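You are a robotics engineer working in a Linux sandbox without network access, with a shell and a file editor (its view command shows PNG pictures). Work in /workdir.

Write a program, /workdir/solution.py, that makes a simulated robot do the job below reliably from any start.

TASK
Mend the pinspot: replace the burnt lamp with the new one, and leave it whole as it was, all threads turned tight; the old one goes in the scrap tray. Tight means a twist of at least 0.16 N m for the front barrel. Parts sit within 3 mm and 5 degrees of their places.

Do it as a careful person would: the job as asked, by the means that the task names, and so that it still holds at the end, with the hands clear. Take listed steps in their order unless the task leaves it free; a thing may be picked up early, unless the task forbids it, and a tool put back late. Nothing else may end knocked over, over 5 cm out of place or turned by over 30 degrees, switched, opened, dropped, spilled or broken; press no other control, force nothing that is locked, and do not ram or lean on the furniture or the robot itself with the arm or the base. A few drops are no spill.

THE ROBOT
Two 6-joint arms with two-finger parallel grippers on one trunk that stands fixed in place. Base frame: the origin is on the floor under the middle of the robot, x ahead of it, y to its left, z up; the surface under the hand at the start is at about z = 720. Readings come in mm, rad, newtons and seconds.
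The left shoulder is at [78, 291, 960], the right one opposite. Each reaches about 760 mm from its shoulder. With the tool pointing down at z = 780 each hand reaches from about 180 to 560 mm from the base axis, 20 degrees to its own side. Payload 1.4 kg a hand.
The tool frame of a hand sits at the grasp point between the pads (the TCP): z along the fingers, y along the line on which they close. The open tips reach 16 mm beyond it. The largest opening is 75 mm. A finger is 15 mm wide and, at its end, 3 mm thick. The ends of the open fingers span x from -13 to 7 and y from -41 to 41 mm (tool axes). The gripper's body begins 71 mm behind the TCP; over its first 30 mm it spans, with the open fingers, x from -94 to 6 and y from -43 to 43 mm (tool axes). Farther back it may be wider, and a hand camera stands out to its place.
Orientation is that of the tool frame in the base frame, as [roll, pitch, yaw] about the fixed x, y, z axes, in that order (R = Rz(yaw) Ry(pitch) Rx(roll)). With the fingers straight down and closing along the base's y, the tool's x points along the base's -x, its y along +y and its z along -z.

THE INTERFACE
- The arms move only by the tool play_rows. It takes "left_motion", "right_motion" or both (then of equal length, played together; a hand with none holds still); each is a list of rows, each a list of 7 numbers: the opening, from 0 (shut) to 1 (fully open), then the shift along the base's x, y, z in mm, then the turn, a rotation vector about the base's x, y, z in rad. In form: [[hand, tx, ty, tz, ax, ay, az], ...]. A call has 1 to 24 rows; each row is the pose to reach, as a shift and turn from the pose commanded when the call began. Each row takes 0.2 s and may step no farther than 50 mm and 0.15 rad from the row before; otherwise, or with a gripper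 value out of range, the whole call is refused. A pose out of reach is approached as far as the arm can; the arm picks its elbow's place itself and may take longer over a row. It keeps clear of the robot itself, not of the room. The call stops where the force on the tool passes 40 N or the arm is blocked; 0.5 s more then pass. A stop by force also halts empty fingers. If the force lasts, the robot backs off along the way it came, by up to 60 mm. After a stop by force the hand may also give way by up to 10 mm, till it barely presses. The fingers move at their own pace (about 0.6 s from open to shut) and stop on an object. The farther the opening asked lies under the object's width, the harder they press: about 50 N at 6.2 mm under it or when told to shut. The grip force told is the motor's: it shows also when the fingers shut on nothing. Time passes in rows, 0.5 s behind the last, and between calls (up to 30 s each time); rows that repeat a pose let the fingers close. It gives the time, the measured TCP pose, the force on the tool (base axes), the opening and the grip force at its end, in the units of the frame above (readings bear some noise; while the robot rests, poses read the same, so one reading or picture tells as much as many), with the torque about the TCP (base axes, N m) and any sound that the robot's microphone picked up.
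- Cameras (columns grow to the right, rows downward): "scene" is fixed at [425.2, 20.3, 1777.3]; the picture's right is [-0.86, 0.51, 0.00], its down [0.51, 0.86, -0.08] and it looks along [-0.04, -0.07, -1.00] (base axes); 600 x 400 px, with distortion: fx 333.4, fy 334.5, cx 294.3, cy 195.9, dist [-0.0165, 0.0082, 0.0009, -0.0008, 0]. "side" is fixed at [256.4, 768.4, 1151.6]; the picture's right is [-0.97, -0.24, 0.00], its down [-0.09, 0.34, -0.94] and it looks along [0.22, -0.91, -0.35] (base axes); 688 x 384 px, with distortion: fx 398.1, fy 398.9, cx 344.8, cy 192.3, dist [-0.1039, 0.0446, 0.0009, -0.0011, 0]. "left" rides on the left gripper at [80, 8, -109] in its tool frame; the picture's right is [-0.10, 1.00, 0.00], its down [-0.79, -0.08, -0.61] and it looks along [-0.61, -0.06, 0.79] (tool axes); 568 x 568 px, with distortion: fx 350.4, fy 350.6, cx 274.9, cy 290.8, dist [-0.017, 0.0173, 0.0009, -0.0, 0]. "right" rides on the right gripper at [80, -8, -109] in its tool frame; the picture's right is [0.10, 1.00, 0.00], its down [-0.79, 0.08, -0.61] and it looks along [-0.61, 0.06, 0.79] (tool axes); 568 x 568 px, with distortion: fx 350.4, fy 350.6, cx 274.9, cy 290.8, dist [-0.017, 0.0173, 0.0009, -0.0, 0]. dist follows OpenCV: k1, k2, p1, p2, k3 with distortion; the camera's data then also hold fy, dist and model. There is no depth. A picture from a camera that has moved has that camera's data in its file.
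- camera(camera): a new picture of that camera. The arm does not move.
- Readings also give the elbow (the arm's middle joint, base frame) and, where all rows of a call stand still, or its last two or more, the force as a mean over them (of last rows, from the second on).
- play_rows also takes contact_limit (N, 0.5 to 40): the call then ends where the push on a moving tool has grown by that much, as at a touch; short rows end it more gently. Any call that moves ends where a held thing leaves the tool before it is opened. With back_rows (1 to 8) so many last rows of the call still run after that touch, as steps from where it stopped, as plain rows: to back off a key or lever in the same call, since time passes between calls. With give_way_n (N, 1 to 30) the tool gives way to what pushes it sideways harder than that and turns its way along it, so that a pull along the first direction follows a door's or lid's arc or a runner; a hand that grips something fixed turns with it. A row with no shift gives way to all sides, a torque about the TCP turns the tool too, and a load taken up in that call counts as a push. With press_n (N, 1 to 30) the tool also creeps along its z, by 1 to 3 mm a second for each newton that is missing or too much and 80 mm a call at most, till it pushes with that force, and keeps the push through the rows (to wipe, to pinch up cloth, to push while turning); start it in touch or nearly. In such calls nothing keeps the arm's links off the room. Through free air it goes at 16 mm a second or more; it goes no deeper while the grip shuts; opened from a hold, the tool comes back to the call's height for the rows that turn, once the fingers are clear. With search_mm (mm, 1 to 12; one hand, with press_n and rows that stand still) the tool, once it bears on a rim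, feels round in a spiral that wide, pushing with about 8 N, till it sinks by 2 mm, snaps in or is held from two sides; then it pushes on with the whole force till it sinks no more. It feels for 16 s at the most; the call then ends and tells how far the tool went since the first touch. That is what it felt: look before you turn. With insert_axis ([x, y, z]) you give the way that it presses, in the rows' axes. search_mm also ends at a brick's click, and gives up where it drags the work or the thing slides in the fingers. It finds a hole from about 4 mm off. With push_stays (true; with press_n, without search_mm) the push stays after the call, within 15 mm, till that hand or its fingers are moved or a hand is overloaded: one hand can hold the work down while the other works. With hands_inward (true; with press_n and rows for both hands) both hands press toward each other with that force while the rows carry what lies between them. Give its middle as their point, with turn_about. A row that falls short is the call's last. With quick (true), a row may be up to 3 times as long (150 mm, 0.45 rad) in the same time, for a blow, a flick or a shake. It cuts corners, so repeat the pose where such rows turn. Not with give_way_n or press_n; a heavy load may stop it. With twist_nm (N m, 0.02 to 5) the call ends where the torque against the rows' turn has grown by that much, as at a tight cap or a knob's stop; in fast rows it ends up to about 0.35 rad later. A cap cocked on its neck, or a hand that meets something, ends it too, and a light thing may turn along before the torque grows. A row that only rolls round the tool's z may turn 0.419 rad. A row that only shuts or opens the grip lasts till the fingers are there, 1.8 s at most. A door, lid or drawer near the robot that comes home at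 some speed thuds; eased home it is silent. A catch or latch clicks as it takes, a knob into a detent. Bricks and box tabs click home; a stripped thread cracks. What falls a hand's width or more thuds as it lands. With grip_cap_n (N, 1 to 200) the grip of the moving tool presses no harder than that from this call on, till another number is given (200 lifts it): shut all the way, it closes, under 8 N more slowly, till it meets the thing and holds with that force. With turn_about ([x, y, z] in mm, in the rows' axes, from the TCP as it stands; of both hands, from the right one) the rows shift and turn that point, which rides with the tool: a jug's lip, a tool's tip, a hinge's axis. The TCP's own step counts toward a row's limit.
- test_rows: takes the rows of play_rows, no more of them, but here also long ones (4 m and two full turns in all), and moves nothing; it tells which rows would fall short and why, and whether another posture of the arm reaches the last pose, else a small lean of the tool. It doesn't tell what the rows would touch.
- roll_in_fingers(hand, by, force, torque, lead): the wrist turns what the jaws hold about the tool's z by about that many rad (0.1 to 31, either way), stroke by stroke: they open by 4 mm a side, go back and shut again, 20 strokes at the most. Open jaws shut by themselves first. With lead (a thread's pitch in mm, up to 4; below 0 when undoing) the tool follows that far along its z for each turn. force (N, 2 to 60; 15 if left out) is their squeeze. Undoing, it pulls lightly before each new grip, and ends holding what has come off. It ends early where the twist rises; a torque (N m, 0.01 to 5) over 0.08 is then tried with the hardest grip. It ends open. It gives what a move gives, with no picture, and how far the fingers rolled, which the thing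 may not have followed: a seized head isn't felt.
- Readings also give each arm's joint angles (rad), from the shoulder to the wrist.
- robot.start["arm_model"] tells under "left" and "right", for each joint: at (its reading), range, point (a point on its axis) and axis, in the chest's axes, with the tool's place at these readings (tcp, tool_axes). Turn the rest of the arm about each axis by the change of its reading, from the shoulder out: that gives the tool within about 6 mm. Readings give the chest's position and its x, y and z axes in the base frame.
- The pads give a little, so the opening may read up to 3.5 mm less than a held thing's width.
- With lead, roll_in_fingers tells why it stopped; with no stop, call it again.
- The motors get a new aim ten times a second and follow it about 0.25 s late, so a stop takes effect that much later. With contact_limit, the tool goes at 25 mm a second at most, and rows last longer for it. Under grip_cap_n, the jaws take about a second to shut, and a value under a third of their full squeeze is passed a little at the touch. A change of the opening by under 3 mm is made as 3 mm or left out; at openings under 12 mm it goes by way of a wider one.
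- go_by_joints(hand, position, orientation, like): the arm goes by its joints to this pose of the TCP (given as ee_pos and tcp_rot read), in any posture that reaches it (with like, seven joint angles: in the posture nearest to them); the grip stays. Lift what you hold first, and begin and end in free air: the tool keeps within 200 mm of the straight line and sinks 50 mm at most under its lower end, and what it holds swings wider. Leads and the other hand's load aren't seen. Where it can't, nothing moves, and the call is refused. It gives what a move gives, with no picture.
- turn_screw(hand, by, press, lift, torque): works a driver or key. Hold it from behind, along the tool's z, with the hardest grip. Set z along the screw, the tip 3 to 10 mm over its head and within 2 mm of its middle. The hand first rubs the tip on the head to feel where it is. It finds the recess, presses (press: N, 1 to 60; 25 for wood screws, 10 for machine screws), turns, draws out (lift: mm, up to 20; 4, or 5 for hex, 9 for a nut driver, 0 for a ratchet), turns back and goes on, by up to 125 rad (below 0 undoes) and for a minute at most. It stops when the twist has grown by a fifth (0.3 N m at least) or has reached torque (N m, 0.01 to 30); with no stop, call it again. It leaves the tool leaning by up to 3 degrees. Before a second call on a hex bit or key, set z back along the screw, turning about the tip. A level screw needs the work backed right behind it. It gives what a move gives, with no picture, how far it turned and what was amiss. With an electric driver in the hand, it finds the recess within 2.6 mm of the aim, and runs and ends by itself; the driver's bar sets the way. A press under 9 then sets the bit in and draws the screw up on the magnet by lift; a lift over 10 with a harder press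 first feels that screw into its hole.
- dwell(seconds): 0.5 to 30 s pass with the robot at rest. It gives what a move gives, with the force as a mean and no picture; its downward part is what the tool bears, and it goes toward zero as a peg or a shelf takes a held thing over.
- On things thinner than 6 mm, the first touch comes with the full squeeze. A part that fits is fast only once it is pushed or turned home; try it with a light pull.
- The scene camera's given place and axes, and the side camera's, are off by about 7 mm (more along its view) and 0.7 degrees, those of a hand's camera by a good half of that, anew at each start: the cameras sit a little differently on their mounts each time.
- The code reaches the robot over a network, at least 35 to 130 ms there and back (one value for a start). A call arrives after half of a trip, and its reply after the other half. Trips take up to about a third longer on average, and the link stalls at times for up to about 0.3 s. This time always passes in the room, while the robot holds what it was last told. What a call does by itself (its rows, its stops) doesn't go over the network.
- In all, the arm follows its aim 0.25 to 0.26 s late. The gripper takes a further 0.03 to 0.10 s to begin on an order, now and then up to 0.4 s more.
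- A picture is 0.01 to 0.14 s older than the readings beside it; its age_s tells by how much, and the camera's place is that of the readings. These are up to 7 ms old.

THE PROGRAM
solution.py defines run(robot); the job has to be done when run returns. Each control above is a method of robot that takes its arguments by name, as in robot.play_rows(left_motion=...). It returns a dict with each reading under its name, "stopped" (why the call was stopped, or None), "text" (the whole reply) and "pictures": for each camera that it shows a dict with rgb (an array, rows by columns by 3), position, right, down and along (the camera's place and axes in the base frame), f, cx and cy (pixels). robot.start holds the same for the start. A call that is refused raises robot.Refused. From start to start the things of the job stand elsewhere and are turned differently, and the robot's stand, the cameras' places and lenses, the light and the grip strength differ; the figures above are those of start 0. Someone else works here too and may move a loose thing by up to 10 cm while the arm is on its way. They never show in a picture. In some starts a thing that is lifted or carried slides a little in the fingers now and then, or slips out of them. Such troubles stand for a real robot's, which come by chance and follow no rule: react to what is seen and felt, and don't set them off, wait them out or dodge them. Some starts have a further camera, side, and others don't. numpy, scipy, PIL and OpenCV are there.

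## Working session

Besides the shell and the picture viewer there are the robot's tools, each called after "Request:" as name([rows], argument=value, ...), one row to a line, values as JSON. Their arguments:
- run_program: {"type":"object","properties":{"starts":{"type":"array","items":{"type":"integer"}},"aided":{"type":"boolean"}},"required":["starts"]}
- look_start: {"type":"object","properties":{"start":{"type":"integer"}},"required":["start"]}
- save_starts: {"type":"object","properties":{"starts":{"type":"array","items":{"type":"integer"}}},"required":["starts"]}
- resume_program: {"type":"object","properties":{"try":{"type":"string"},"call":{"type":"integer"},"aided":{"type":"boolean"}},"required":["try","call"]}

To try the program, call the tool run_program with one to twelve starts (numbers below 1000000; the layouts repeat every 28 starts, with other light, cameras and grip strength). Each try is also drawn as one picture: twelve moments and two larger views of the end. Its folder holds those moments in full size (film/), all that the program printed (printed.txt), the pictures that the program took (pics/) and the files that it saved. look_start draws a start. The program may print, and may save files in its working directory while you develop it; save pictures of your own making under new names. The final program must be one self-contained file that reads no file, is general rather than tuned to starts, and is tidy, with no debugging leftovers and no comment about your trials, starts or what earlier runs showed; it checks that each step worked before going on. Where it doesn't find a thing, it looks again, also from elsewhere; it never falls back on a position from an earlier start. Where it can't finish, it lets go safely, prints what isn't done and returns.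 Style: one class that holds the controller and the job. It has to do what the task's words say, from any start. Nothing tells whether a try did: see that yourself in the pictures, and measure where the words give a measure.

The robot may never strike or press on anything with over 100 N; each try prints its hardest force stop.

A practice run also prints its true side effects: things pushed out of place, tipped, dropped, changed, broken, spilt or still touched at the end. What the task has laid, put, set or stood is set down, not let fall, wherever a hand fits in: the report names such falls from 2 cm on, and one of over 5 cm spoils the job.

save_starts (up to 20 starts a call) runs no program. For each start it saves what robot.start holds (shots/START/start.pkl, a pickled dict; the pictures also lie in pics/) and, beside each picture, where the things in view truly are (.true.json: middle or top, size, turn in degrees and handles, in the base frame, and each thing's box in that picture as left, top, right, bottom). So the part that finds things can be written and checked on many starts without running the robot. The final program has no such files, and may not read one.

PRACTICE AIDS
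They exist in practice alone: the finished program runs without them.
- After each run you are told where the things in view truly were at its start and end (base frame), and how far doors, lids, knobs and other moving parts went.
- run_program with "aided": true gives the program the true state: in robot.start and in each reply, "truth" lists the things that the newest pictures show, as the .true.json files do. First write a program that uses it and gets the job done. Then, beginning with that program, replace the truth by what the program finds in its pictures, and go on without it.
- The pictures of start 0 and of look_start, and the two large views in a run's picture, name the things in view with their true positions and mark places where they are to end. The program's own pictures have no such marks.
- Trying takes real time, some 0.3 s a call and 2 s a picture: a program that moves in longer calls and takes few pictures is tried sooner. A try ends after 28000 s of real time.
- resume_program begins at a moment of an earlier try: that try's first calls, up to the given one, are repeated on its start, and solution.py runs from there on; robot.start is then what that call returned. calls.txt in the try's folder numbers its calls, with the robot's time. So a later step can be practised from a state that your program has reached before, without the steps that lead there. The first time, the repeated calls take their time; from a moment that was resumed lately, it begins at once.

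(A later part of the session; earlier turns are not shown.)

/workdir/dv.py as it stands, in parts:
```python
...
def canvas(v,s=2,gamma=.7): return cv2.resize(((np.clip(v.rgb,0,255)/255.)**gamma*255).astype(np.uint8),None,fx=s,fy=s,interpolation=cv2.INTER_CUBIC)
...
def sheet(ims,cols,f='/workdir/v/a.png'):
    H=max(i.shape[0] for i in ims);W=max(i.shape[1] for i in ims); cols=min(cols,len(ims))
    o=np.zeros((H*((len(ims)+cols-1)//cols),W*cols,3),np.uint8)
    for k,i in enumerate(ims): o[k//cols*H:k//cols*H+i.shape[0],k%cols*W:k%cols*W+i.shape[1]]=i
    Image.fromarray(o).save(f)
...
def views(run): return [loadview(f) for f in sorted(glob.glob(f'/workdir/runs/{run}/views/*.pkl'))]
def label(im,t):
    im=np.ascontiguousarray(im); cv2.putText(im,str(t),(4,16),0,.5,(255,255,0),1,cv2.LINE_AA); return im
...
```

```bash
cd /workdir; cat src/2_vision.py src/3_models.py
```

```text
# ---------------------------------------------------------------- pictures and edge fitting
# An edge sample is a row: point (3), tangent (3), outward direction (3), kind of step.

BRIGHTER, DARKER, ANY = 1, -1, 0  # what the outside of an edge is, beside its inside
UNSEEN, WOOD, DARK, PALE, AMBER, RED = range(6)


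def sort_colours(rgb, warmth):
    """Name each pixel's colour, taking the picture's wood, of about this warmth, as the measure of its light and cast."""
    logs = np.log(cv2.GaussianBlur(rgb, (0, 0), .8) + 6)
    warm, red, grey = logs[..., 0] - logs[..., 2], logs[..., 0] - logs[..., 1], rgb.mean(2)
    redness, light = warmth / 3, 135
    for width in (.15, .1, .1):
        wood = (abs(warm - warmth) < width) & (grey > 60) & (red < .3)
        if wood.sum() > 5000:
            warmth, redness, light = (np.median(x[wood]) for x in (warm, red, grey))
    colours = np.where(grey < .62 * light, DARK, PALE)
    colours[(warm > warmth - .17) & (grey > .3 * light)] = WOOD
    lit = rgb[..., 0] > .35 * light
    colours[lit & (warm > warmth + .55)] = AMBER
    colours[lit & (red > redness + .25) & (warm - warmth < 1.3 * (red - redness))] = RED
    return colours.astype(np.uint8), warmth


def make_view(picture, wood=.4):
    rgb = cv2.GaussianBlur(np.asarray(picture["rgb"], np.float32), (0, 0), .6)
    warmth = cv2.GaussianBlur(rgb[..., 0] - rgb[..., 2], (0, 0), .6)
    axes = np.array([picture["right"], picture["down"], picture["along"]], float).T
    colours, wood = sort_colours(rgb, wood)
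    return Record(grey=rgb.mean(2), warmth=warmth, colours=colours, wood=wood, blind=np.zeros(rgb.shape[:2], bool),
                  place=np.array(picture["position"], float), axes=Rotation.from_matrix(axes).as_matrix(),
                  focal=np.array([picture["f"], picture.get("fy", picture["f"])]),
                  centre=np.array([picture["cx"], picture["cy"]]),
                  dist=np.array(picture.get("dist", [0] * 5), float))


def project(view, points):
    local = (points - view.place) @ view.axes
    depth = np.maximum(local[..., 2], 1e-3)
    x, y = np.clip(local[..., 0] / depth, -9, 9), np.clip(local[..., 1] / depth, -9, 9)
    k1, k2, p1, p2, k3 = view.dist
    r2 = np.minimum(x * x + y * y, 2.5)
    gain = 1 + r2 * (k1 + r2 * (k2 + r2 * k3))
    return np.stack([x * gain + 2 * p1 * x * y + p2 * (r2 + 2 * x * x),
                     y * gain + 2 * p2 * x * y + p1 * (r2 + 2 * y * y)], -1) * view.focal + view.centre


def sight(view, pixel, height):
    """The point at this height that the pixel shows."""
    plain = (np.reshape(pixel, (1, 1, 2)) - view.centre) / view.focal
    ray = view.axes @ np.r_[cv2.undistortPoints(plain, np.eye(3), view.dist).ravel(), 1]
    return view.place + ray * (height - view.place[2]) / ray[2]


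def pick(image, pixels, outside=0):
    """The image's values at the nearest pixels."""
    i = np.round(pixels).astype(int)
    x, y = np.clip(i[..., 0], 0, image.shape[1] - 1), np.clip(i[..., 1], 0, image.shape[0] - 1)
    return np.where((x == i[..., 0]) & (y == i[..., 1]), image[y, x], outside)


def shadow(view, hulls, grow=0):
    """The pixels covered by these convex bodies."""
    mask = np.zeros(view.grey.shape, np.uint8)
    for hull in hulls:
        cv2.fillConvexPoly(mask, cv2.convexHull(np.round(project(view, hull)).astype(np.int32)), 1)
    return cv2.dilate(mask, np.ones((2 * grow + 1,) * 2, np.uint8)) > 0


def masked(view, hulls):
    """The view with these convex bodies blanked out as well."""
    return Record(**{**vars(view), "blind": view.blind | shadow(view, hulls, 4)})


def line(a, b, outward, kind, count):
    a, b = np.array(a, float), np.array(b, float)
    share = (np.arange(count)[:, None] + .5) / count
    return np.c_[a + share * (b - a), np.tile(np.r_[unit(b - a), outward, kind], (count, 1))]


def hidden(profile, points, eye):
    """Which points does a solid of revolution about z hide from the eye?"""
    way = points[:, None] + unit(eye - points)[:, None] * np.arange(3, 160, 3.)[:, None]
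    radius = np.interp(way[..., 2], profile[:, 1] + 1e-6 * np.arange(len(profile)), profile[:, 0], 0, 0)
    return (np.hypot(way[..., 0], way[..., 1]) < radius - .3).any(1)


def outline(profile, eye, spacing=2.5):
    """Edge samples of a solid of revolution about z. Its profile runs from the foot to the top in
    rows of radius, height and a mark: 0 for no edge, 1 for the outline only, 2 for a visible ring."""
    r, z, mark = profile.T
    steps = np.diff(profile[:, :2], axis=0)
    nr, nz = unit(steps)[:, 1], -unit(steps)[:, 0]
    reach, toward = np.hypot(eye[0], eye[1]), heading(eye)
    rows = []
    for i in range(len(steps)):
        lever = nr[i] * r[i] - nz[i] * (eye[2] - z[i])
        if mark[i] and mark[i + 1] and abs(lever) < nr[i] * reach and norm(steps[i]) > spacing:
            for side in (-1, 1):
                e = level(toward + side * np.arccos(lever / (nr[i] * reach)))
                rows.append(line(e * r[i] + UP * z[i], e * r[i + 1] + UP * z[i + 1], e * nr[i] + UP * nz[i],
                                 ANY, int(norm(steps[i]) / spacing)))
        if i and mark[i]:
            angle = np.linspace(-np.pi, np.pi, 2 * int(np.pi * r[i] / spacing) + 1, endpoint=False)
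            below, above = (nr[k] * (reach * np.cos(angle) - r[i]) + nz[k] * (eye[2] - z[i]) > 0 for k in (i - 1, i))
            convex = nr[i - 1] * nz[i] - nz[i - 1] * nr[i] > 0
            e = level(0)[None] * np.cos(toward + angle)[:, None] + Y * np.sin(toward + angle)[:, None]
            ring = np.c_[e * r[i] + UP * z[i], cross(UP, e), e * (nr[i - 1] + nr[i]) + UP * (nz[i - 1] + nz[i]), 0 * angle]
            ring[below & above, 6:9] = (e * steps[i, 0] + UP * steps[i, 1])[below & above]
            rows.append(ring[(below != above) & convex | below & above & (mark[i] == 2)])
    rows = np.vstack(rows)
    return rows[~hidden(profile, rows[:, :3], eye)]


def image_edges(view, model, p, R):
    """The model's edge samples that are in sight: points, pixels, outward normals and kinds."""
    rows = model((view.place - p) @ R)
    points = p + rows[:, :3] @ R.T
    pixels = project(view, points)
    along = project(view, points + .5 * rows[:, 3:6] @ R.T) - pixels
    out = project(view, points + .5 * rows[:, 6:9] @ R.T) - pixels
    normals = unit(along[:, ::-1] * [1, -1])
    normals *= np.where((normals * out).sum(1) < 0, -1, 1)[:, None]
    seen = ~pick(view.blind, pixels, True) & (pixels > 3).all(1) & (pixels < np.array(view.grey.shape[::-1]) - 4).all(1)
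    return points[seen], pixels[seen], normals[seen], rows[seen, 9]


def find_edges(view, pixels, normals, kinds, span):
    """How far along its normal each edge truly lies, and whether there is one."""
    offsets = np.arange(-span - 1, span + 1.01, .5)
    at = pixels[:, None] + offsets[:, None] * normals[:, None]
    at = at + np.array([-1, 0, 1])[:, None, None, None] * (normals[:, ::-1] * [-1, 1])[:, None]
    grey, warmth = (map_coordinates(image, [at[..., 1], at[..., 0]], order=1, mode="nearest").mean(0)
                    for image in (view.grey, view.warmth))
    grey, warmth, offsets = grey[:, 2:] - grey[:, :-2], warmth[:, 2:] - warmth[:, :-2], offsets[1:-1]
    step = np.where(kinds[:, None] == ANY, np.hypot(grey, warmth), grey * kinds[:, None])
    k = np.argmax((step * np.exp(-.5 * (offsets / (1.2 * span)) ** 2))[:, 1:-1], 1) + 1
    a, b, c = (step[np.arange(len(k)), k + j] for j in (-1, 0, 1))
    shift = offsets[k] + .25 * (a - c) / np.minimum(a - 2 * b + c, -1e-6)
    return shift - .18 * kinds, (b >= a) & (b >= c) & (b > 5)  # blur shifts an edge to its dark side


def trust(shifts, turns, frame=np.eye(3)):
    """The information matrix of a pose known to these spreads along and about the frame's axes."""
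    both = np.kron(np.eye(2), frame)
    return both @ np.diag(np.r_[np.ones(3) * shifts, np.ones(3) * turns * DEG] ** -2.) @ both.T


def fit_pose(sightings, p, R, prior, spans=(8, 5, 3, 2, 2), centre=None):
    """Fit a pose to the edges in (view, model) pairs. The prior holds about the centre pose.
    The score is the share of edge samples that are met."""
    p0, R0 = centre or (p, R)
    fit = Record(p=p, R=R, score=0.0, count=0, information=np.zeros((6, 6)))
    for span in spans:
        slopes, gaps, total = [np.zeros((0, 6))], [np.zeros(0)], 0
        for view, model in sightings:
            points, pixels, normals, kinds = image_edges(view, model, fit.p, fit.R)
            if len(points):
                gap, found = find_edges(view, pixels, normals, kinds, span)
                slope = np.stack([((project(view, points + .1 * e) - pixels) * normals).sum(1) * 10 for e in np.eye(3)], 1)
                slopes.append(np.c_[slope, cross(points - fit.p, slope)][found])
                gaps.append(gap[found])
                total += len(points)
        J, gap, x = np.vstack(slopes), np.concatenate(gaps), np.zeros(6)
        off = np.r_[fit.p - p0, turn_of(fit.R @ R0.T)]
        for width in (max(span * .6, 1), max(span * .35, .6), max(span * .25, .5), max(span * .25, .5)):
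            weight = 2 / (1 + ((J @ x - gap) / width) ** 2) ** 2
            fit.information = J.T @ (J * weight[:, None])
            x = np.linalg.solve(fit.information + prior, J.T @ (weight * gap) - prior @ off)
        fit.p, fit.R = fit.p + x[:3], rotation(x[3:]) @ fit.R
        fit.count = int((abs(J @ x - gap) < 1).sum())
        fit.score = fit.count / max(total, 30)
    return fit


def best_shift(view, model, p, R, shifts):
    """Of these shifts of the model, the one that lays it best on the picture's edges, and how well."""
    points, _, normals, kinds = image_edges(view, model, p, R)
    if len(points) < 10:
        return np.zeros(3), 0.0
    keep = slice(None, None, 1 + len(points) // 100)
    soft = cv2.GaussianBlur(np.log(view.grey + 15), (0, 0), 2)
    gy, gx = np.where(view.blind, 0, np.gradient(soft))
    pixels = project(view, points[keep] + shifts[:, None])
    step = pick(gx, pixels) * normals[keep, 0] + pick(gy, pixels) * normals[keep, 1]
    merit = np.clip(np.where(kinds[keep] == ANY, abs(step), step * kinds[keep]), -.02, .1).mean(1)
    return shifts[merit.argmax()], merit.max()


def lattice(frame, spans, steps):
    """Shifts along the frame's axes, up to the spans both ways."""
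    ticks = [np.arange(-(span // step), span // step + 1) * step for span, step in zip(spans, steps)]
    return np.stack(np.meshgrid(*ticks), -1).reshape(-1, 3) @ frame.T


# ---------------------------------------------------------------- the shapes of things

# Corners of a finger in tool axes, y counted outward from its pad.
FINGER = np.array([[5.4, 0, 15.9], [-8, 0, 15.1], [-38.6, .5, -28], [8, 1.6, 13.2], [8.2, 6.3, -14.3],
                   [8.5, 18.8, -44.6], [8.5, 22, -64], [-64, 0, -64], [-64, 22, -64]])
PALM = np.array([[9, y, z] for y in (-48, 0, 48) for z in (-58, -110)], float)

# Profiles of the round parts, and the heights at which they sit on the pinspot.
LAMP = np.array([[0, 0, 0], [8, 0, 1], [8, 20, 1], [13.4, 26.8, 1], [17.05, 35.8, 1], [17.05, 46.7, 1], [0, 46.7, 0]])
STACK = np.array([[0, 0, 0], [22.7, 0, 1], [22.7, 55.3, 2], [22.7, 67.4, 1], [21.5, 68.6, 1], [0, 68.6, 0]])
LENS = np.array([[0, 55.3, 0], [22.7, 55.3, 1], [22.7, 68.6, 1], [0, 68.6, 0]])
BARREL = np.array([[0, 0, 0], [27.4, 0, 1], [28.05, .7, 1], [28.05, 91.3, 1], [27.4, 92, 1], [0, 92, 0]])
SOCKET = np.array([[0, 59, 0], [28, 59, 0], [28, 60, 0], [23, 60, 2], [23, 69.3, 1], [17.4, 69.3, 0], [17.4, 75.6, 1],
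                   [9, 75.6, 2], [0, 75.6, 0]])
HOUSING = np.array([[0, 12, 0], [31, 12, 0], [31, 59, 0], [0, 59, 0]])
KNOBS = np.array([[x, y, z] for x in (-16, 16) for y in (-47, 47) for z in (12, 52)], float)
SOCKET_TOP = 75.6
LAMP_LIES = 75.5 * DEG  # the tilt of a lamp on its side
RING = np.array([level(angle) for angle in np.arange(24) * np.pi / 12])


def fingers(opening):
    return [FINGER * [1, side, 1] + Y * side * opening / 2 for side in (-1, 1)]


def finger_edges(opening, origin):
    rows = []
    for side, (tip, heel, root, nail, joint, knuckle, *_) in zip((-1, 1), fingers(opening)):
        rows += [line(nail, joint, Y * side, BRIGHTER, 12), line(joint, knuckle, Y * side, BRIGHTER, 12),
                 line(.7 * tip + .3 * nail, .3 * tip + .7 * nail, UP, BRIGHTER, 3)]
        if opening > 50:
            rows += [line(tip, heel, -Y * side, BRIGHTER, 6), line(heel, root, -Y * side, BRIGHTER, 16)]
    rows = np.vstack(rows)
    rows[:, :3] -= origin + .05 * rows[:, 6:9]
    return lambda eye: rows


def plate_edges(eye):
    """The pinspot's foot plate, with its rounded edges, and the label on it."""
    rows = []
    for out, half, length in ((X, 60, 71), (-X, 60, 71), (Y, 75, 56), (-Y, 75, 56)):
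        along = cross(UP, out)
        core = out * (half - 3) + UP * (5 if eye @ out > half else 9.3)
        normal = unit(cross(along, eye - core))
        normal *= np.sign(normal @ out)
        rows.append(line(core + 3 * normal - along * length, core + 3 * normal + along * length, normal, BRIGHTER, 30))
    for x, out in ((-54, -X), (-38, X)):
        rows.append(line([x, -33, 12.5], [x, 33, 12.5], out, DARKER, 16))
    for out in (Y, -Y):
        rows.append(line(out * 35 + [-52, 0, 12.5], out * 35 + [-40, 0, 12.5], out, DARKER, 6))
    return np.vstack(rows)


def block_edges(eye):
    """The top of the lamp's block, and the hole in it."""
    rows = [line(30 * (out - cross(UP, out)), 30 * (out + cross(UP, out)), out, DARKER, 14) for out in (X, Y, -X, -Y)]
    rows += [line(9 * out - cross(UP, out), 9 * out + cross(UP, out), out, BRIGHTER, 1) for out in RING]
    return np.vstack(rows) + np.r_[0, 0, 18, np.zeros(7)]


def round_edges(profile, sunk=0):
    """The edge model of a round part, less a length at its foot that is out of sight."""
    def model(eye):
        rows = outline(profile, eye, profile[:, 0].max() / 10)
        return rows[rows[:, 2] >= sunk]
    return model


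def round_hull(profile, p, R):
    """Points on the rings of a round part."""
    return p + np.vstack([RING * r + UP * z for r, z, _ in profile[1:-1]]) @ R.T


def round_pieces(profile, p, R):
    """A round part as convex pieces."""
    points = round_hull(profile, p, R)
    return [points[i:i + 2 * len(RING)] for i in range(0, len(points) - len(RING), len(RING))]


def pinspot_edges(part):
    """The edge model of the pinspot with this part as its outermost one, or with none."""
    def model(eye):
        rows = plate_edges(eye)
        way = rows[:, None, :3] + unit(eye - rows[:, :3])[:, None] * np.arange(0, 120, 4.)[:, None]
        rows = rows[~((way > KNOBS.min(0)) & (way < KNOBS.max(0))).all(2).any(1) & ~hidden(HOUSING, rows[:, :3], eye)]
        rows = np.vstack([rows[~hidden(SOCKET, rows[:, :3], eye)], outline(SOCKET, eye)])
        if part is None:
            return rows
        cover = part.profile + [.6, part.seat, 0]
        rows = rows[~hidden(cover, rows[:, :3], eye)]
        if part.profile is BARREL:
            barrel = outline(BARREL + [0, part.seat, 0], eye, 4)
            barrel[:, 9] = BRIGHTER
            rows = np.vstack([rows[(rows[:, 2] < 20)], barrel[barrel[:, 2] > part.seat + 25]])
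        return rows
    return model


def hand_points(opening):
    """Points all over the hand, its camera and its wrist, in tool axes."""
    share = np.linspace(0, 1, 7)[:, None]
    points = [f[a] + share * (f[b] - f[a]) for f in fingers(opening)
              for a, b in ((0, 1), (1, 2), (3, 4), (4, 5), (2, 7), (5, 6), (7, 8))]
    points.append(lattice(np.eye(3), (52, 48, 20), (13, 12, 20)) + [-44, 0, -86])
    points.append(lattice(np.eye(3), (20, 30, 20), (20, 15, 20)) + [84, 0, -116])
    points.append(lattice(np.eye(3), (45, 45, 50), (22.5, 22.5, 50)) + [0, 0, -170])
    return np.vstack(points)


# ---------------------------------------------------------------- maps of the table

CELL = 3.0
CELLS = np.stack(np.meshgrid(np.arange(120, 900, CELL), np.arange(-690, 690, CELL), indexing="ij"), -1)


def cell_of(points):
    """Column and row of the map's cell under each point."""
    return ((points[..., :2] - CELLS[0, 0]) / CELL)[..., ::-1]


def disc(radius):
    return cv2.getStructuringElement(cv2.MORPH_ELLIPSE, (2 * int(radius / CELL) + 1,) * 2)


def from_above(view, height=TABLE, image=None):
    """The view's colours, or another image of it, laid out on a level plane."""
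    points = np.dstack([CELLS, np.full(CELLS.shape[:2], height)])
    laid = pick(np.where(view.blind, UNSEEN, view.colours if image is None else image), project(view, points), UNSEEN)
    steep = norm(CELLS - view.place[:2]) < 3 * (view.place[2] - height)
    return np.where(steep & ((points - view.place) @ view.axes[:, 2] > 30), laid, UNSEEN)


def ring_mean(values, inner, outer):
    """For each cell, the mean of the values between two distances from it."""
    reach = int(outer / CELL)
    distance = np.hypot(*np.mgrid[-reach:reach + 1, -reach:reach + 1]) * CELL
    ring = (distance >= inner) & (distance <= outer)
    return cv2.filter2D(values.astype(np.float32), -1, ring / ring.sum())


def peaks(merit, least, count, apart):
    """The best cells of a map that lie this far apart."""
    merit = merit.copy()
    for _ in range(count):
        i = np.unravel_index(merit.argmax(), merit.shape)
        if merit[i] > least:
            yield i
        merit[norm(CELLS - CELLS[i]) < apart] = least


def find_rectangles(colours, colour, halves, count):
    """The likeliest places and turns for a rectangle of this colour with wood all round it."""
    evidence = (colours == colour).astype(np.float32) - (colours == WOOD)
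    reach = int((norm(np.array(halves)) + 18) / CELL)
    offsets = np.stack(np.mgrid[-reach:reach + 1, -reach:reach + 1], -1) * CELL
    yaws, merits = np.arange(-90, 90, 5) * DEG, []
    for yaw in yaws:
        outside = (abs(offsets @ rotation(UP * yaw)[:2, :2]) - halves).max(-1)
        inner, border = outside < 0, (outside >= 0) & (outside < 15)
        merits.append(cv2.filter2D(evidence, -1, inner / inner.sum() - border / border.sum()) / 2)
    best, turns = np.max(merits, 0), yaws[np.argmax(merits, 0)]
    return [Record(p=np.r_[CELLS[i], TABLE], R=rotation(UP * turns[i]), score=best[i]) for i in peaks(best, .3, count, min(halves))]


def find_block(view):
    """The lamp's block is as brown as the table: it is told by its dark hole and its edges."""
    grey = from_above(view, TABLE + 18, view.grey)
    seen, light = ring_mean(grey > 0, 0, 26) > .9, np.log(grey + 10)
    fits = [fit_pose([(view, block_edges)], np.r_[CELLS[i], TABLE], rotation(UP * yaw * DEG), trust([4, 4, 1.5], [.5, .5, 10]), (5, 3, 2))
            for i in peaks(seen * (ring_mean(light, 12, 26) - ring_mean(light, 0, 7)) * (ring_mean(from_above(view, TABLE + 18) == WOOD, 0, 26) > .8), .25, 2, 30)
            for yaw in range(0, 90, 15)]
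    return max((fit for fit in fits if fit.score > .6 and fit.count > 40), key=lambda fit: fit.score, default=None)


def match_shadow(view, evidence, hulls, reach):
    """How well the bodies' shadow covers a patch of evidence, and at which shift of up to so many pixels."""
    inner = shadow(view, hulls)
    if inner.sum() < 50:
        return -1.0, np.zeros(2)
    grow = int(2 + np.sqrt(inner.sum()) / 10)
    outer = cv2.dilate(inner.astype(np.uint8), np.ones((2 * grow + 1,) * 2, np.uint8))
    x, y, w, h = cv2.boundingRect(outer)
    inner, border = inner[y:y + h, x:x + w], ((outer > 0) & ~inner)[y:y + h, x:x + w]
    patch = np.pad(evidence, reach)[y:y + h + 2 * reach, x:x + w + 2 * reach]
    merits = cv2.matchTemplate(patch, np.float32(inner / inner.sum() - border / max(border.sum(), 1)), cv2.TM_CCORR) / 2
    _, merit, _, at = cv2.minMaxLoc(merits)
    return merit, np.array(at) - reach


def resting_poses(part):
    """The ways in which a round part rests on the table, its middle over the origin."""
    for tilt in part.tilts:
        for yaw in np.arange(0, 360, 20) * DEG if 0 < tilt < np.pi else [0]:
            R = rotation(UP * yaw) @ rotation(Y * tilt)
            middle = R[:, 2] * part.profile[-1, 1] / 2
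            yield np.r_[-middle[:2], TABLE - round_hull(part.profile, 0, R)[:, 2].min()], R


def evidence_of(view, part):
    """For each pixel: 1 if it has the part's colours, -1 if it shows the table or the tray."""
    return ~view.blind * (np.float32(np.isin(view.colours, part.colours)) - np.isin(view.colours, (WOOD, RED)))


def colour_share(view, part, p, R):
    """How much of what is in sight of a part at this pose has its colours."""
    seen = view.colours[shadow(view, round_pieces(part.coloured, p, R)) & ~view.blind]
    return np.isin(seen, part.colours).sum() / max(len(seen), 100)


def fit_resting(view, part, p, R):
    """Fit a part that stands or lies on the table. Its merit is how well edges and colours bear it out."""
    prior = trust([6, 6, 2.5], [.3, .3, 12], rotation(UP * heading(R[:, 2])))
    fit = fit_pose([(view, round_edges(part.profile))], p, R, prior, (6, 4, 3, 2, 2))
    colour = match_shadow(view, evidence_of(view, part), round_pieces(part.coloured, fit.p, fit.R), 0)[0]
    fit.merit = (fit.score + colour) * (fit.score > .3 and colour > .3 and abs(fit.p[2] - p[2]) < 10)
    fit.colour = colour
    return fit


def find_round(view, part, where):
    """Search these cells of the table for a round part, standing or lying: first by colour, then by its edges."""
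    radius, (low, top) = part.coloured[:, 0].max(), part.coloured[[0, -1], 1]
    size, height, evidence = max(top - low, 2 * radius), (low + top) / 2, evidence_of(view, part)
    laid = from_above(view, TABLE + height, evidence)
    found = []
    for i in peaks(where * (ring_mean(laid, 0, radius) - ring_mean(laid, .7 * size, .7 * size + 12)), .35, 3, size):
        guesses = []
        for p, R in resting_poses(part):
            middle = p + R[:, 2] * height
            pixel = project(view, np.r_[CELLS[i], TABLE + height])
            p = p + sight(view, pixel, middle[2]) - middle
            merit, shift = match_shadow(view, evidence, round_pieces(part.coloured, p, R), int(size / 2 * view.focal[0] / norm(p - view.place)))
            guesses.append((merit, p + sight(view, pixel + shift, middle[2]) - sight(view, pixel, middle[2]), R))
        found += [fit_resting(view, part, p, R) for merit, p, R in sorted(guesses, key=lambda guess: -guess[0])[:4] if merit > .35]
    return max((fit for fit in found if fit.merit > .95), key=lambda fit: fit.merit, default=None)
```

```bash
cd /workdir; for s in 13 15 16 19 27 7 14 17; do echo == $s; grep -E "Setback|TRUTH|heard|stopped|Not done" runs/036_start$s/log.txt | cut -c1-200 | head -30; done
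```

```text
== 13
Setback: the lens tube does not come clear.
     215 heard pop
     257 heard snap
      304 TRUTH scrap tray [450.0, -357.0, 736.0] -> [454.0, -366.0, 736.0] tilt 0
Setback: the right arm was stopped in row 8 (right hand): the held thing left the tool; the commanded pose is now the measured one.
Setback: the right hand finds no way to grip the front barrel.
Setback: the right hand finds no way to grip the front barrel.
Setback: the right hand finds no way to grip the front barrel.
Setback: the right hand finds no way to grip the front barrel.
== 15
     216 heard pop
Setback: the right arm does not reach [ 466. -191.  807.].
Setback: the right arm does not reach [ 467. -187.  816.].
Setback: the right arm does not reach [ 467. -187.  816.].
Setback: the right arm does not reach [ 467. -187.  815.].
Setback: the right arm does not reach [ 467. -187.  815.].
Setback: the right arm does not reach [ 467. -187.  815.].
== 16
     213 heard pop
Setback: the fingers did not close on the new lamp.
Setback: the left arm was stopped in row 12 (left hand): the force on the tool passed its limit at 44 N (the readings are from after the stop); the commanded pose is now the measured one.
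Setback: the left arm does not reach [510. 147. 786.].
Setback: the left arm was stopped in row 4 (left hand): the arm was blocked; the commanded pose is now the measured one.
Setback: the left arm was stopped in row 2 (left hand): the arm was blocked; the commanded pose is now the measured one.
Setback: the left arm does not reach [523. 141. 803.].
== 19
     207 heard pop
Setback: the left arm does not reach [ 495. -136.  847.].
Setback: the new lamp does not go into its place.
Setback: the new lamp does not snap in.
Setback: the new lamp does not snap in.
     473 heard snap
Setback: the new lamp does not snap in.
Setback: the new lamp does not snap in.
== 27
Setback: there is no place to set the lens tube down.
Setback: there is no place to set the lens tube down.
Setback: there is no place to set the lens tube down.
Setback: there is no place to set the lens tube down.
Setback: there is no place to set the lens tube down.
Setback: there is no place to set the lens tube down.
== 7
     213 heard pop
Setback: the left arm was stopped in row 5 (left hand): the force on the tool passed its limit at 45 N (the readings are from after the stop); the commanded pose is now the measured one.
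     279 heard snap
Setback: the pinspot is not where it was.
[430 t887 c33]   stroke [-2.4 -0.8 -0.3] [11. -2.  4.] 54.3 stopped in row 5 (right hand): the torque grew by the amount asked; the commanded pose is now the measured one
== 14
     204 heard pop
     248 heard snap
[399 t792 c31]   stroke [-1.1 -0.7  0.1] [  1.   4. -26.] 54.1 stopped in row 10 (right hand): the torque grew by the amount asked; the commanded pose is now the measured one
== 17
     204 heard pop
     271 heard snap
Setback: the lens tube does not go into its place.
[530 t1049 c39]   stroke [3.7 5.3 1.4] [ -8.  14. -24.] 54.0 stopped in row 19 (right hand): the torque grew by the amount asked; the commanded pose is now the measured one
[545 t1071 c39]   stroke [-3.6 -2.9  0.1] [ 20. -45. -15.] 53.8 stopped in row 3 (right hand): the torque grew by the amount asked; the commanded pose is now the measured one
Setback: the right arm has no clear way to [ 235 -400  950].
Setback: the right arm does not reach [508. -15. 949.].
Setback: the right arm does not reach [508. -16. 949.].
Setback: the right arm does not reach [508. -16. 949.].
Setback: the right arm does not reach [506. -18. 947.].
```

```bash
cd /workdir; echo == 15; grep -n "" runs/036_start15/log.txt | sed -n '/pop/,$p' | cut -c1-220 | head -40; echo == 16;  sed -n '/pop/,$p' runs/036_start16/log.txt | cut -c1-220 | head -40; echo == 27; cat runs/036_start27/log.txt | cut -c1-220 | tail -30
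```

```text
== 15
28:     216 heard pop
29:[216 t446 c20]   unplug 30.2 [ 1.4  0.6 -0.5] 33.3
30:[221 t455 c21]   lifted 29.0 0.8 [20.8  0.3 36.6] [-31.   -0.  -48.2]
31:[221 t455 c21] state [] held [None, 'burnt lamp'] scrapped False tight False
32:Setback: the right arm does not reach [ 466. -191.  807.].
33:Setback: the right arm does not reach [ 467. -187.  816.].
34:Setback: the right arm does not reach [ 467. -187.  816.].
35:Setback: the right arm does not reach [ 467. -187.  815.].
36:Setback: the right arm does not reach [ 467. -187.  815.].
37:Setback: the right arm does not reach [ 467. -187.  815.].
== 16
     213 heard pop
[213 t428 c21]   unplug 44.1 [ 0.2 -0.7 -1.2] 33.5
[218 t437 c22]   lifted 30.3 0.89 [22.4  0.6 37.6] [-31.9  -0.7 -47.6]
[218 t437 c22] state [] held [None, 'burnt lamp'] scrapped False tight False
[234 t472 c24]   scrapped (array([ 475.5, -285. ,  723.8]), np.float64(1.16)) True
[234 t472 c24] state [] held [None, None] scrapped True tight False
Setback: the fingers did not close on the new lamp.
Setback: the left arm was stopped in row 12 (left hand): the force on the tool passed its limit at 44 N (the readings are from after the stop); the commanded pose is now the measured one.
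Setback: the left arm does not reach [510. 147. 786.].
Setback: the left arm was stopped in row 4 (left hand): the arm was blocked; the commanded pose is now the measured one.
Setback: the left arm was stopped in row 2 (left hand): the arm was blocked; the commanded pose is now the measured one.
Setback: the left arm does not reach [523. 141. 803.].
== 27
[35 t64 c8] left ready [ 0.2  0.1  0.2  3.4 -1.9  1.5] [1.3 1.4 1.6 1.6 1.9 1.9 0.7] [488.4  18.5 720. ]
[35 t64 c8] state ['burnt lamp', 'lens tube', 'front barrel'] held [None, None] scrapped False tight False
[45 t84 c11] state ['burnt lamp', 'lens tube', 'front barrel'] held [None, None] scrapped False tight False
[76 t140 c16] right ready [ 1.1 -0.  -0.  -0.8  4.3  5.4] [1.1 1.3 1.1 0.8 1.5 1.4 0.9] [488.4  18.5 720. ]
[76 t140 c16] state ['burnt lamp', 'lens tube', 'front barrel'] held [None, None] scrapped False tight False
[87 t159 c17]   restroke (array([-0.5, -0. ,  1.4]), 0.76, 79)
[94 t175 c17]   restroke (array([-0.6,  0.3,  0.2]), 0.68, 69)
[102 t192 c17]   restroke (array([0.2, 0.5, 1.2]), 0.71, 70)
[109 t207 c17]   restroke (array([ 0.4, -0.9, -1.9]), 0.68, 71)
[116 t224 c18]   restroke (array([-0.3,  0. , -0.3]), 0.64, 62)
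[123 t239 c18]   restroke (array([0.2, 0.2, 0.1]), 0.68, 71)
[129 t253 c18]   restroke (array([-0.1,  0.1, -0. ]), 0.67, 71)
[133 t264 c18]   pull 1.4 [ 3.2  1.8 -4.8] 54.2
[137 t273 c18]   restroke (array([ 0.1, -0.4,  0.1]), 0.67, 69)
[141 t284 c18]   pull 1.1 [-0.1 -0.2 -5.4] 54.0
[146 t294 c18]   restroke (array([-0.1,  0.1, -0. ]), 0.67, 69)
[151 t306 c19]   pull 1.2 [-0.8 -1.  -5.7] 53.8
[155 t315 c19]   restroke (array([ 0.2, -0.1,  0. ]), 0.62, 63)
[160 t327 c19]   pull 15.5 [ 0.7  0.4 -1.7] 54.2
[163 t334 c19]   lifted 47.4 0.92 [22.5  0.  40. ] [-28.6  -0.  -49.6]
[163 t334 c19] state ['burnt lamp', 'lens tube'] held [None, 'front barrel'] scrapped False tight False
[171 t350 c20] state ['burnt lamp', 'lens tube'] held [None, None] scrapped False tight False
[185 t375 c21]   lifted 34.2 0.5 [-11.    0.5  13. ] [ -8.4   0.2 -56.7]
[185 t375 c21] state ['burnt lamp'] held [None, 'lens tube'] scrapped False tight False
Setback: there is no place to set the lens tube down.
Setback: there is no place to set the lens tube down.
Setback: there is no place to set the lens tube down.
Setback: there is no place to set the lens tube down.
Setback: there is no place to set the lens tube down.
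Setback: there is no place to set the lens tube down.
```

```bash
cd /workdir; ls runs/036_start15 runs/036_start15/film | head -60; cat dv.py; cat t24.py
```

```text
runs/036_start15:
calls.txt
film
film.png
log.txt
pics
printed.txt
solution.py
state_168.pkl
state_176.pkl
state_186.pkl
state_195.pkl
state_221.pkl
state_35.pkl
state_39.pkl
state_70.pkl
views

runs/036_start15/film:
00_0s.png
01_27s.png
02_57s.png
03_85s.png
04_115s.png
05_146s.png
06_172s.png
07_213s.png
08_269s.png
09_333s.png
10_415s.png
11_505s.png
"""dev helpers"""
import pickle,json,glob
from core import *
from PIL import Image
np.set_printoptions(precision=2,suppress=True,linewidth=170)
def canvas(v,s=2,gamma=.7): return cv2.resize(((np.clip(v.rgb,0,255)/255.)**gamma*255).astype(np.uint8),None,fx=s,fy=s,interpolation=cv2.INTER_CUBIC)
def dots(im,us,col=(0,255,0),s=2):
    for u in us:
        if abs(u).max()<5000: cv2.circle(im,(int(round((u[0]+.5)*s-.5)),int(round((u[1]+.5)*s-.5))),1,col,-1)
def overlay(v,items,s=2,size=None,pad=15,rot=True):
    """items: (model,p,R)"""
    im=canvas(v,s); U=[]
    for m,p,R in items:
        P,u,n,k=image_edges(v,m,p,R)
        if not len(u): continue
        d,ok=find_edges(v,u,n,k,2); ok&=abs(d)<1
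        dots(im,u[ok],(0,255,0),s); dots(im,u[~ok],(255,0,0),s); U.append(u)
    if U and size:
        U=np.vstack(U); c=(U.min(0)+U.max(0))/2; w=max((U.max(0)-U.min(0)).max()/2+pad,30)
        M=np.array([[size/(2*w*s),0,size/2-c[0]*size/(2*w)],[0,size/(2*w*s),size/2-c[1]*size/(2*w)]])
        im=cv2.warpAffine(im,M,(size,size),flags=cv2.INTER_AREA)
    elif size: im=cv2.resize(im,(size,size),interpolation=cv2.INTER_AREA)
    return im[::-1,::-1] if rot else im
def sheet(ims,cols,f='/workdir/v/a.png'):
    H=max(i.shape[0] for i in ims);W=max(i.shape[1] for i in ims); cols=min(cols,len(ims))
    o=np.zeros((H*((len(ims)+cols-1)//cols),W*cols,3),np.uint8)
    for k,i in enumerate(ims): o[k//cols*H:k//cols*H+i.shape[0],k%cols*W:k%cols*W+i.shape[1]]=i
    Image.fromarray(o).save(f)
def loadpic(f):
    j=json.load(open(f.replace('.png','.json'))); j['rgb']=np.array(Image.open(f).convert('RGB')); return j

def loadview(f):
    d=pickle.load(open(f,'rb')); v=make_view(d['pic']); v.rgb=d['pic']['rgb']; v.place,v.axes,v.q,v.opening=d['place'],d['axes'],d['q'],d['opening']
    p,R=d['tool']; v.blind=shadow(v,[p+h@R.T for h in fingers(v.opening)+[PALM]],4); v.d=d; v.tool=(p,R); v.name=f.split('/')[-1][:3]
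    return v
def views(run): return [loadview(f) for f in sorted(glob.glob(f'/workdir/runs/{run}/views/*.pkl'))]
def label(im,t):
    im=np.ascontiguousarray(im); cv2.putText(im,str(t),(4,16),0,.5,(255,255,0),1,cv2.LINE_AA); return im
PAL=np.array([[0,0,0],[170,130,70],[50,50,90],[255,255,255],[255,200,0],[255,0,0]],np.uint8)
def crop(im,u,w,size,s=1):
    M=np.array([[size/(2*w*s),0,size/2-u[0]*size/(2*w)],[0,size/(2*w*s),size/2-u[1]*size/(2*w)]])
    return cv2.warpAffine(im,M,(size,size),flags=cv2.INTER_LINEAR)[::-1,::-1]
def where(v,name):
    T=v.d['truth']; c=np.array(T[name]['centre'],float)
    if v.d['pinspot'] and 'pinspot body' in T: c[:2]+=v.d['pinspot'].p[:2]-np.array(T['pinspot body']['centre'][:2])
    return c
from dv import *
import wrap,time
def job(f):
    n,d=pickle.load(open(f,'rb')); j=wrap.Job.__new__(wrap.Job); j.__dict__.update(d)
    fresh=PinspotRepair.__new__(PinspotRepair)
    return j
class R0:
    start=pickle.load(open('shots/4/start.pkl','rb'))
F=PinspotRepair(R0)
def fix(j):
    for k in('barrel','stack','lamp','burnt'):
        p=getattr(j,k); pose=p.pose; vars(p).update(vars(getattr(F,k))); p.pose=pose
    return j
if __name__=='__main__':
    j=fix(job('runs/030_start1/state_154.pkl')); ims=[]
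    for v in views('031_start1')+views('030_start1')[-2:-1]:
        j=fix(job('runs/030_start1/state_154.pkl')); a=j.right; g0=a.grasp.p; t=time.time()
        f=j.sight_grasp(a,v); print(v.name,g0,a.grasp.p,round(f.score,2),f.p[2]+46,v.d['truth']['front barrel']['centre'],time.time()-t)
    j=fix(job('runs/030_start4/state_263.pkl'))
    for v in views('030_start4'):
        if int(v.name)>176 and v.d['arm']=='right':
            for part in (j.stack,j.barrel):
                c=where(v,part.name); 
                if not pick(~v.blind,project(v,c),False): continue
                for g in (part.pose,None):
                    f=j.sight_loose(v,part,g); print(v.name,part.name,'guess' if g else 'free',f and ((f.p-c)[:2],round(f.score,2),f.count,round(colour_share(v,part,f.p,f.R),2)))
    j=fix(job('runs/030_start19/state_215.pkl')); a=j.left
    for c in (0,14,7,-14): print(c,np.array(j.azimuths(a,((52,0),(108,0),(85,c*DEG))))/DEG)
```

View /workdir/runs/036_start15/film.png

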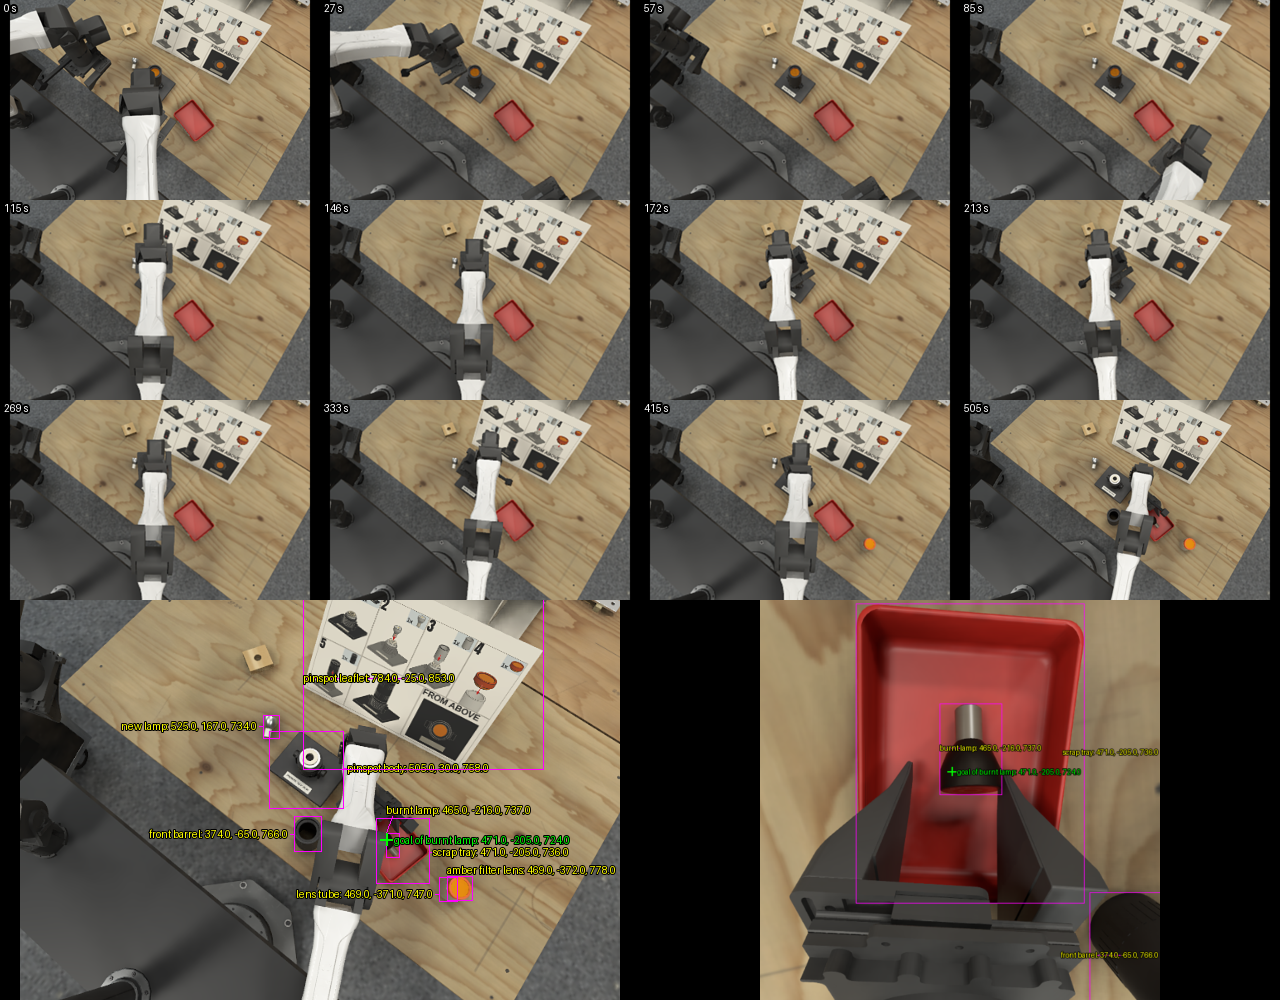

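```bash
cd /workdir; tail -25 runs/036_start15/calls.txt | cut -c1-220; tail -32 runs/036_start16/calls.txt | cut -c1-220
```

```text
225 466.9 s camera
226 470.3 s play_rows
227 470.4 s camera
228 473.9 s play_rows
229 474.0 s camera
230 478.1 s play_rows
231 478.2 s camera
232 482.2 s play_rows
233 482.3 s camera
234 487.1 s play_rows
235 487.2 s camera
236 490.1 s play_rows
237 492.9 s play_rows
238 494.1 s play_rows
239 495.1 s play_rows
240 496.0 s play_rows
241 497.0 s play_rows
242 498.0 s play_rows
243 499.0 s play_rows
244 500.0 s play_rows
245 501.0 s play_rows
246 502.0 s play_rows
247 502.9 s play_rows
248 503.9 s play_rows
249 504.9 s play_rows
225 455.7 s play_rows
226 455.8 s camera
227 460.9 s play_rows
228 461.0 s camera
229 464.0 s play_rows
230 466.8 s play_rows
231 467.9 s play_rows
232 468.9 s play_rows
233 471.6 s play_rows
234 471.7 s camera
235 476.7 s play_rows
236 482.2 s play_rows
237 482.2 s camera
238 484.6 s play_rows
239 486.6 s play_rows
240 488.8 s play_rows
241 490.1 s play_rows
242 491.5 s play_rows
243 492.9 s play_rows
244 495.7 s play_rows
245 497.0 s play_rows
246 498.2 s play_rows
247 500.4 s play_rows
248 501.3 s play_rows
249 502.5 s play_rows
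250 506.3 s play_rows
251 507.2 s play_rows
252 509.2 s play_rows
253 511.1 s play_rows
254 512.6 s play_rows
255 513.6 s play_rows
256 514.6 s play_rows
```

```bash
cd /workdir; cat > t30.py <<'E'
from dv import *
import sys
run=sys.argv[1]; lo,hi=int(sys.argv[2]),int(sys.argv[3]); size=int(sys.argv[4]) if len(sys.argv)>4 else 400
vs=[v for v in views(run) if lo<=int(v.name)<=hi]
sheet([label(cv2.resize(canvas(v,1),(size,size),interpolation=cv2.INTER_AREA)[::-1,::-1],v.name+v.d['arm'][0]) for v in vs],3 if size>350 else 4)
print([v.name for v in vs])
E
python3 t30.py 036_start27 170 200; tail -40 runs/036_start27/calls.txt | head -30; ls runs/036_start27
```

```text
['171', '173', '185', '188', '191', '194', '197', '200']
161 330.2 s play_rows
162 334.2 s play_rows
163 334.2 s camera
164 339.6 s play_rows
165 339.6 s camera
166 342.4 s play_rows
167 345.2 s play_rows
168 346.4 s play_rows
169 347.3 s play_rows
170 350.1 s play_rows
171 350.2 s camera
172 354.9 s play_rows
173 355.0 s camera
174 357.6 s play_rows
175 359.0 s play_rows
176 360.1 s play_rows
177 361.5 s play_rows
178 362.9 s play_rows
179 365.6 s play_rows
180 367.2 s play_rows
181 368.4 s play_rows
182 370.5 s play_rows
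183 371.8 s play_rows
184 375.0 s play_rows
185 375.0 s camera
186 376.5 s play_rows
187 379.7 s play_rows
188 379.8 s camera
189 381.1 s play_rows
190 382.6 s play_rows
calls.txt
film
film.png
log.txt
pics
printed.txt
solution.py
state_163.pkl
state_171.pkl
state_185.pkl
state_35.pkl
state_45.pkl
state_76.pkl
views
```

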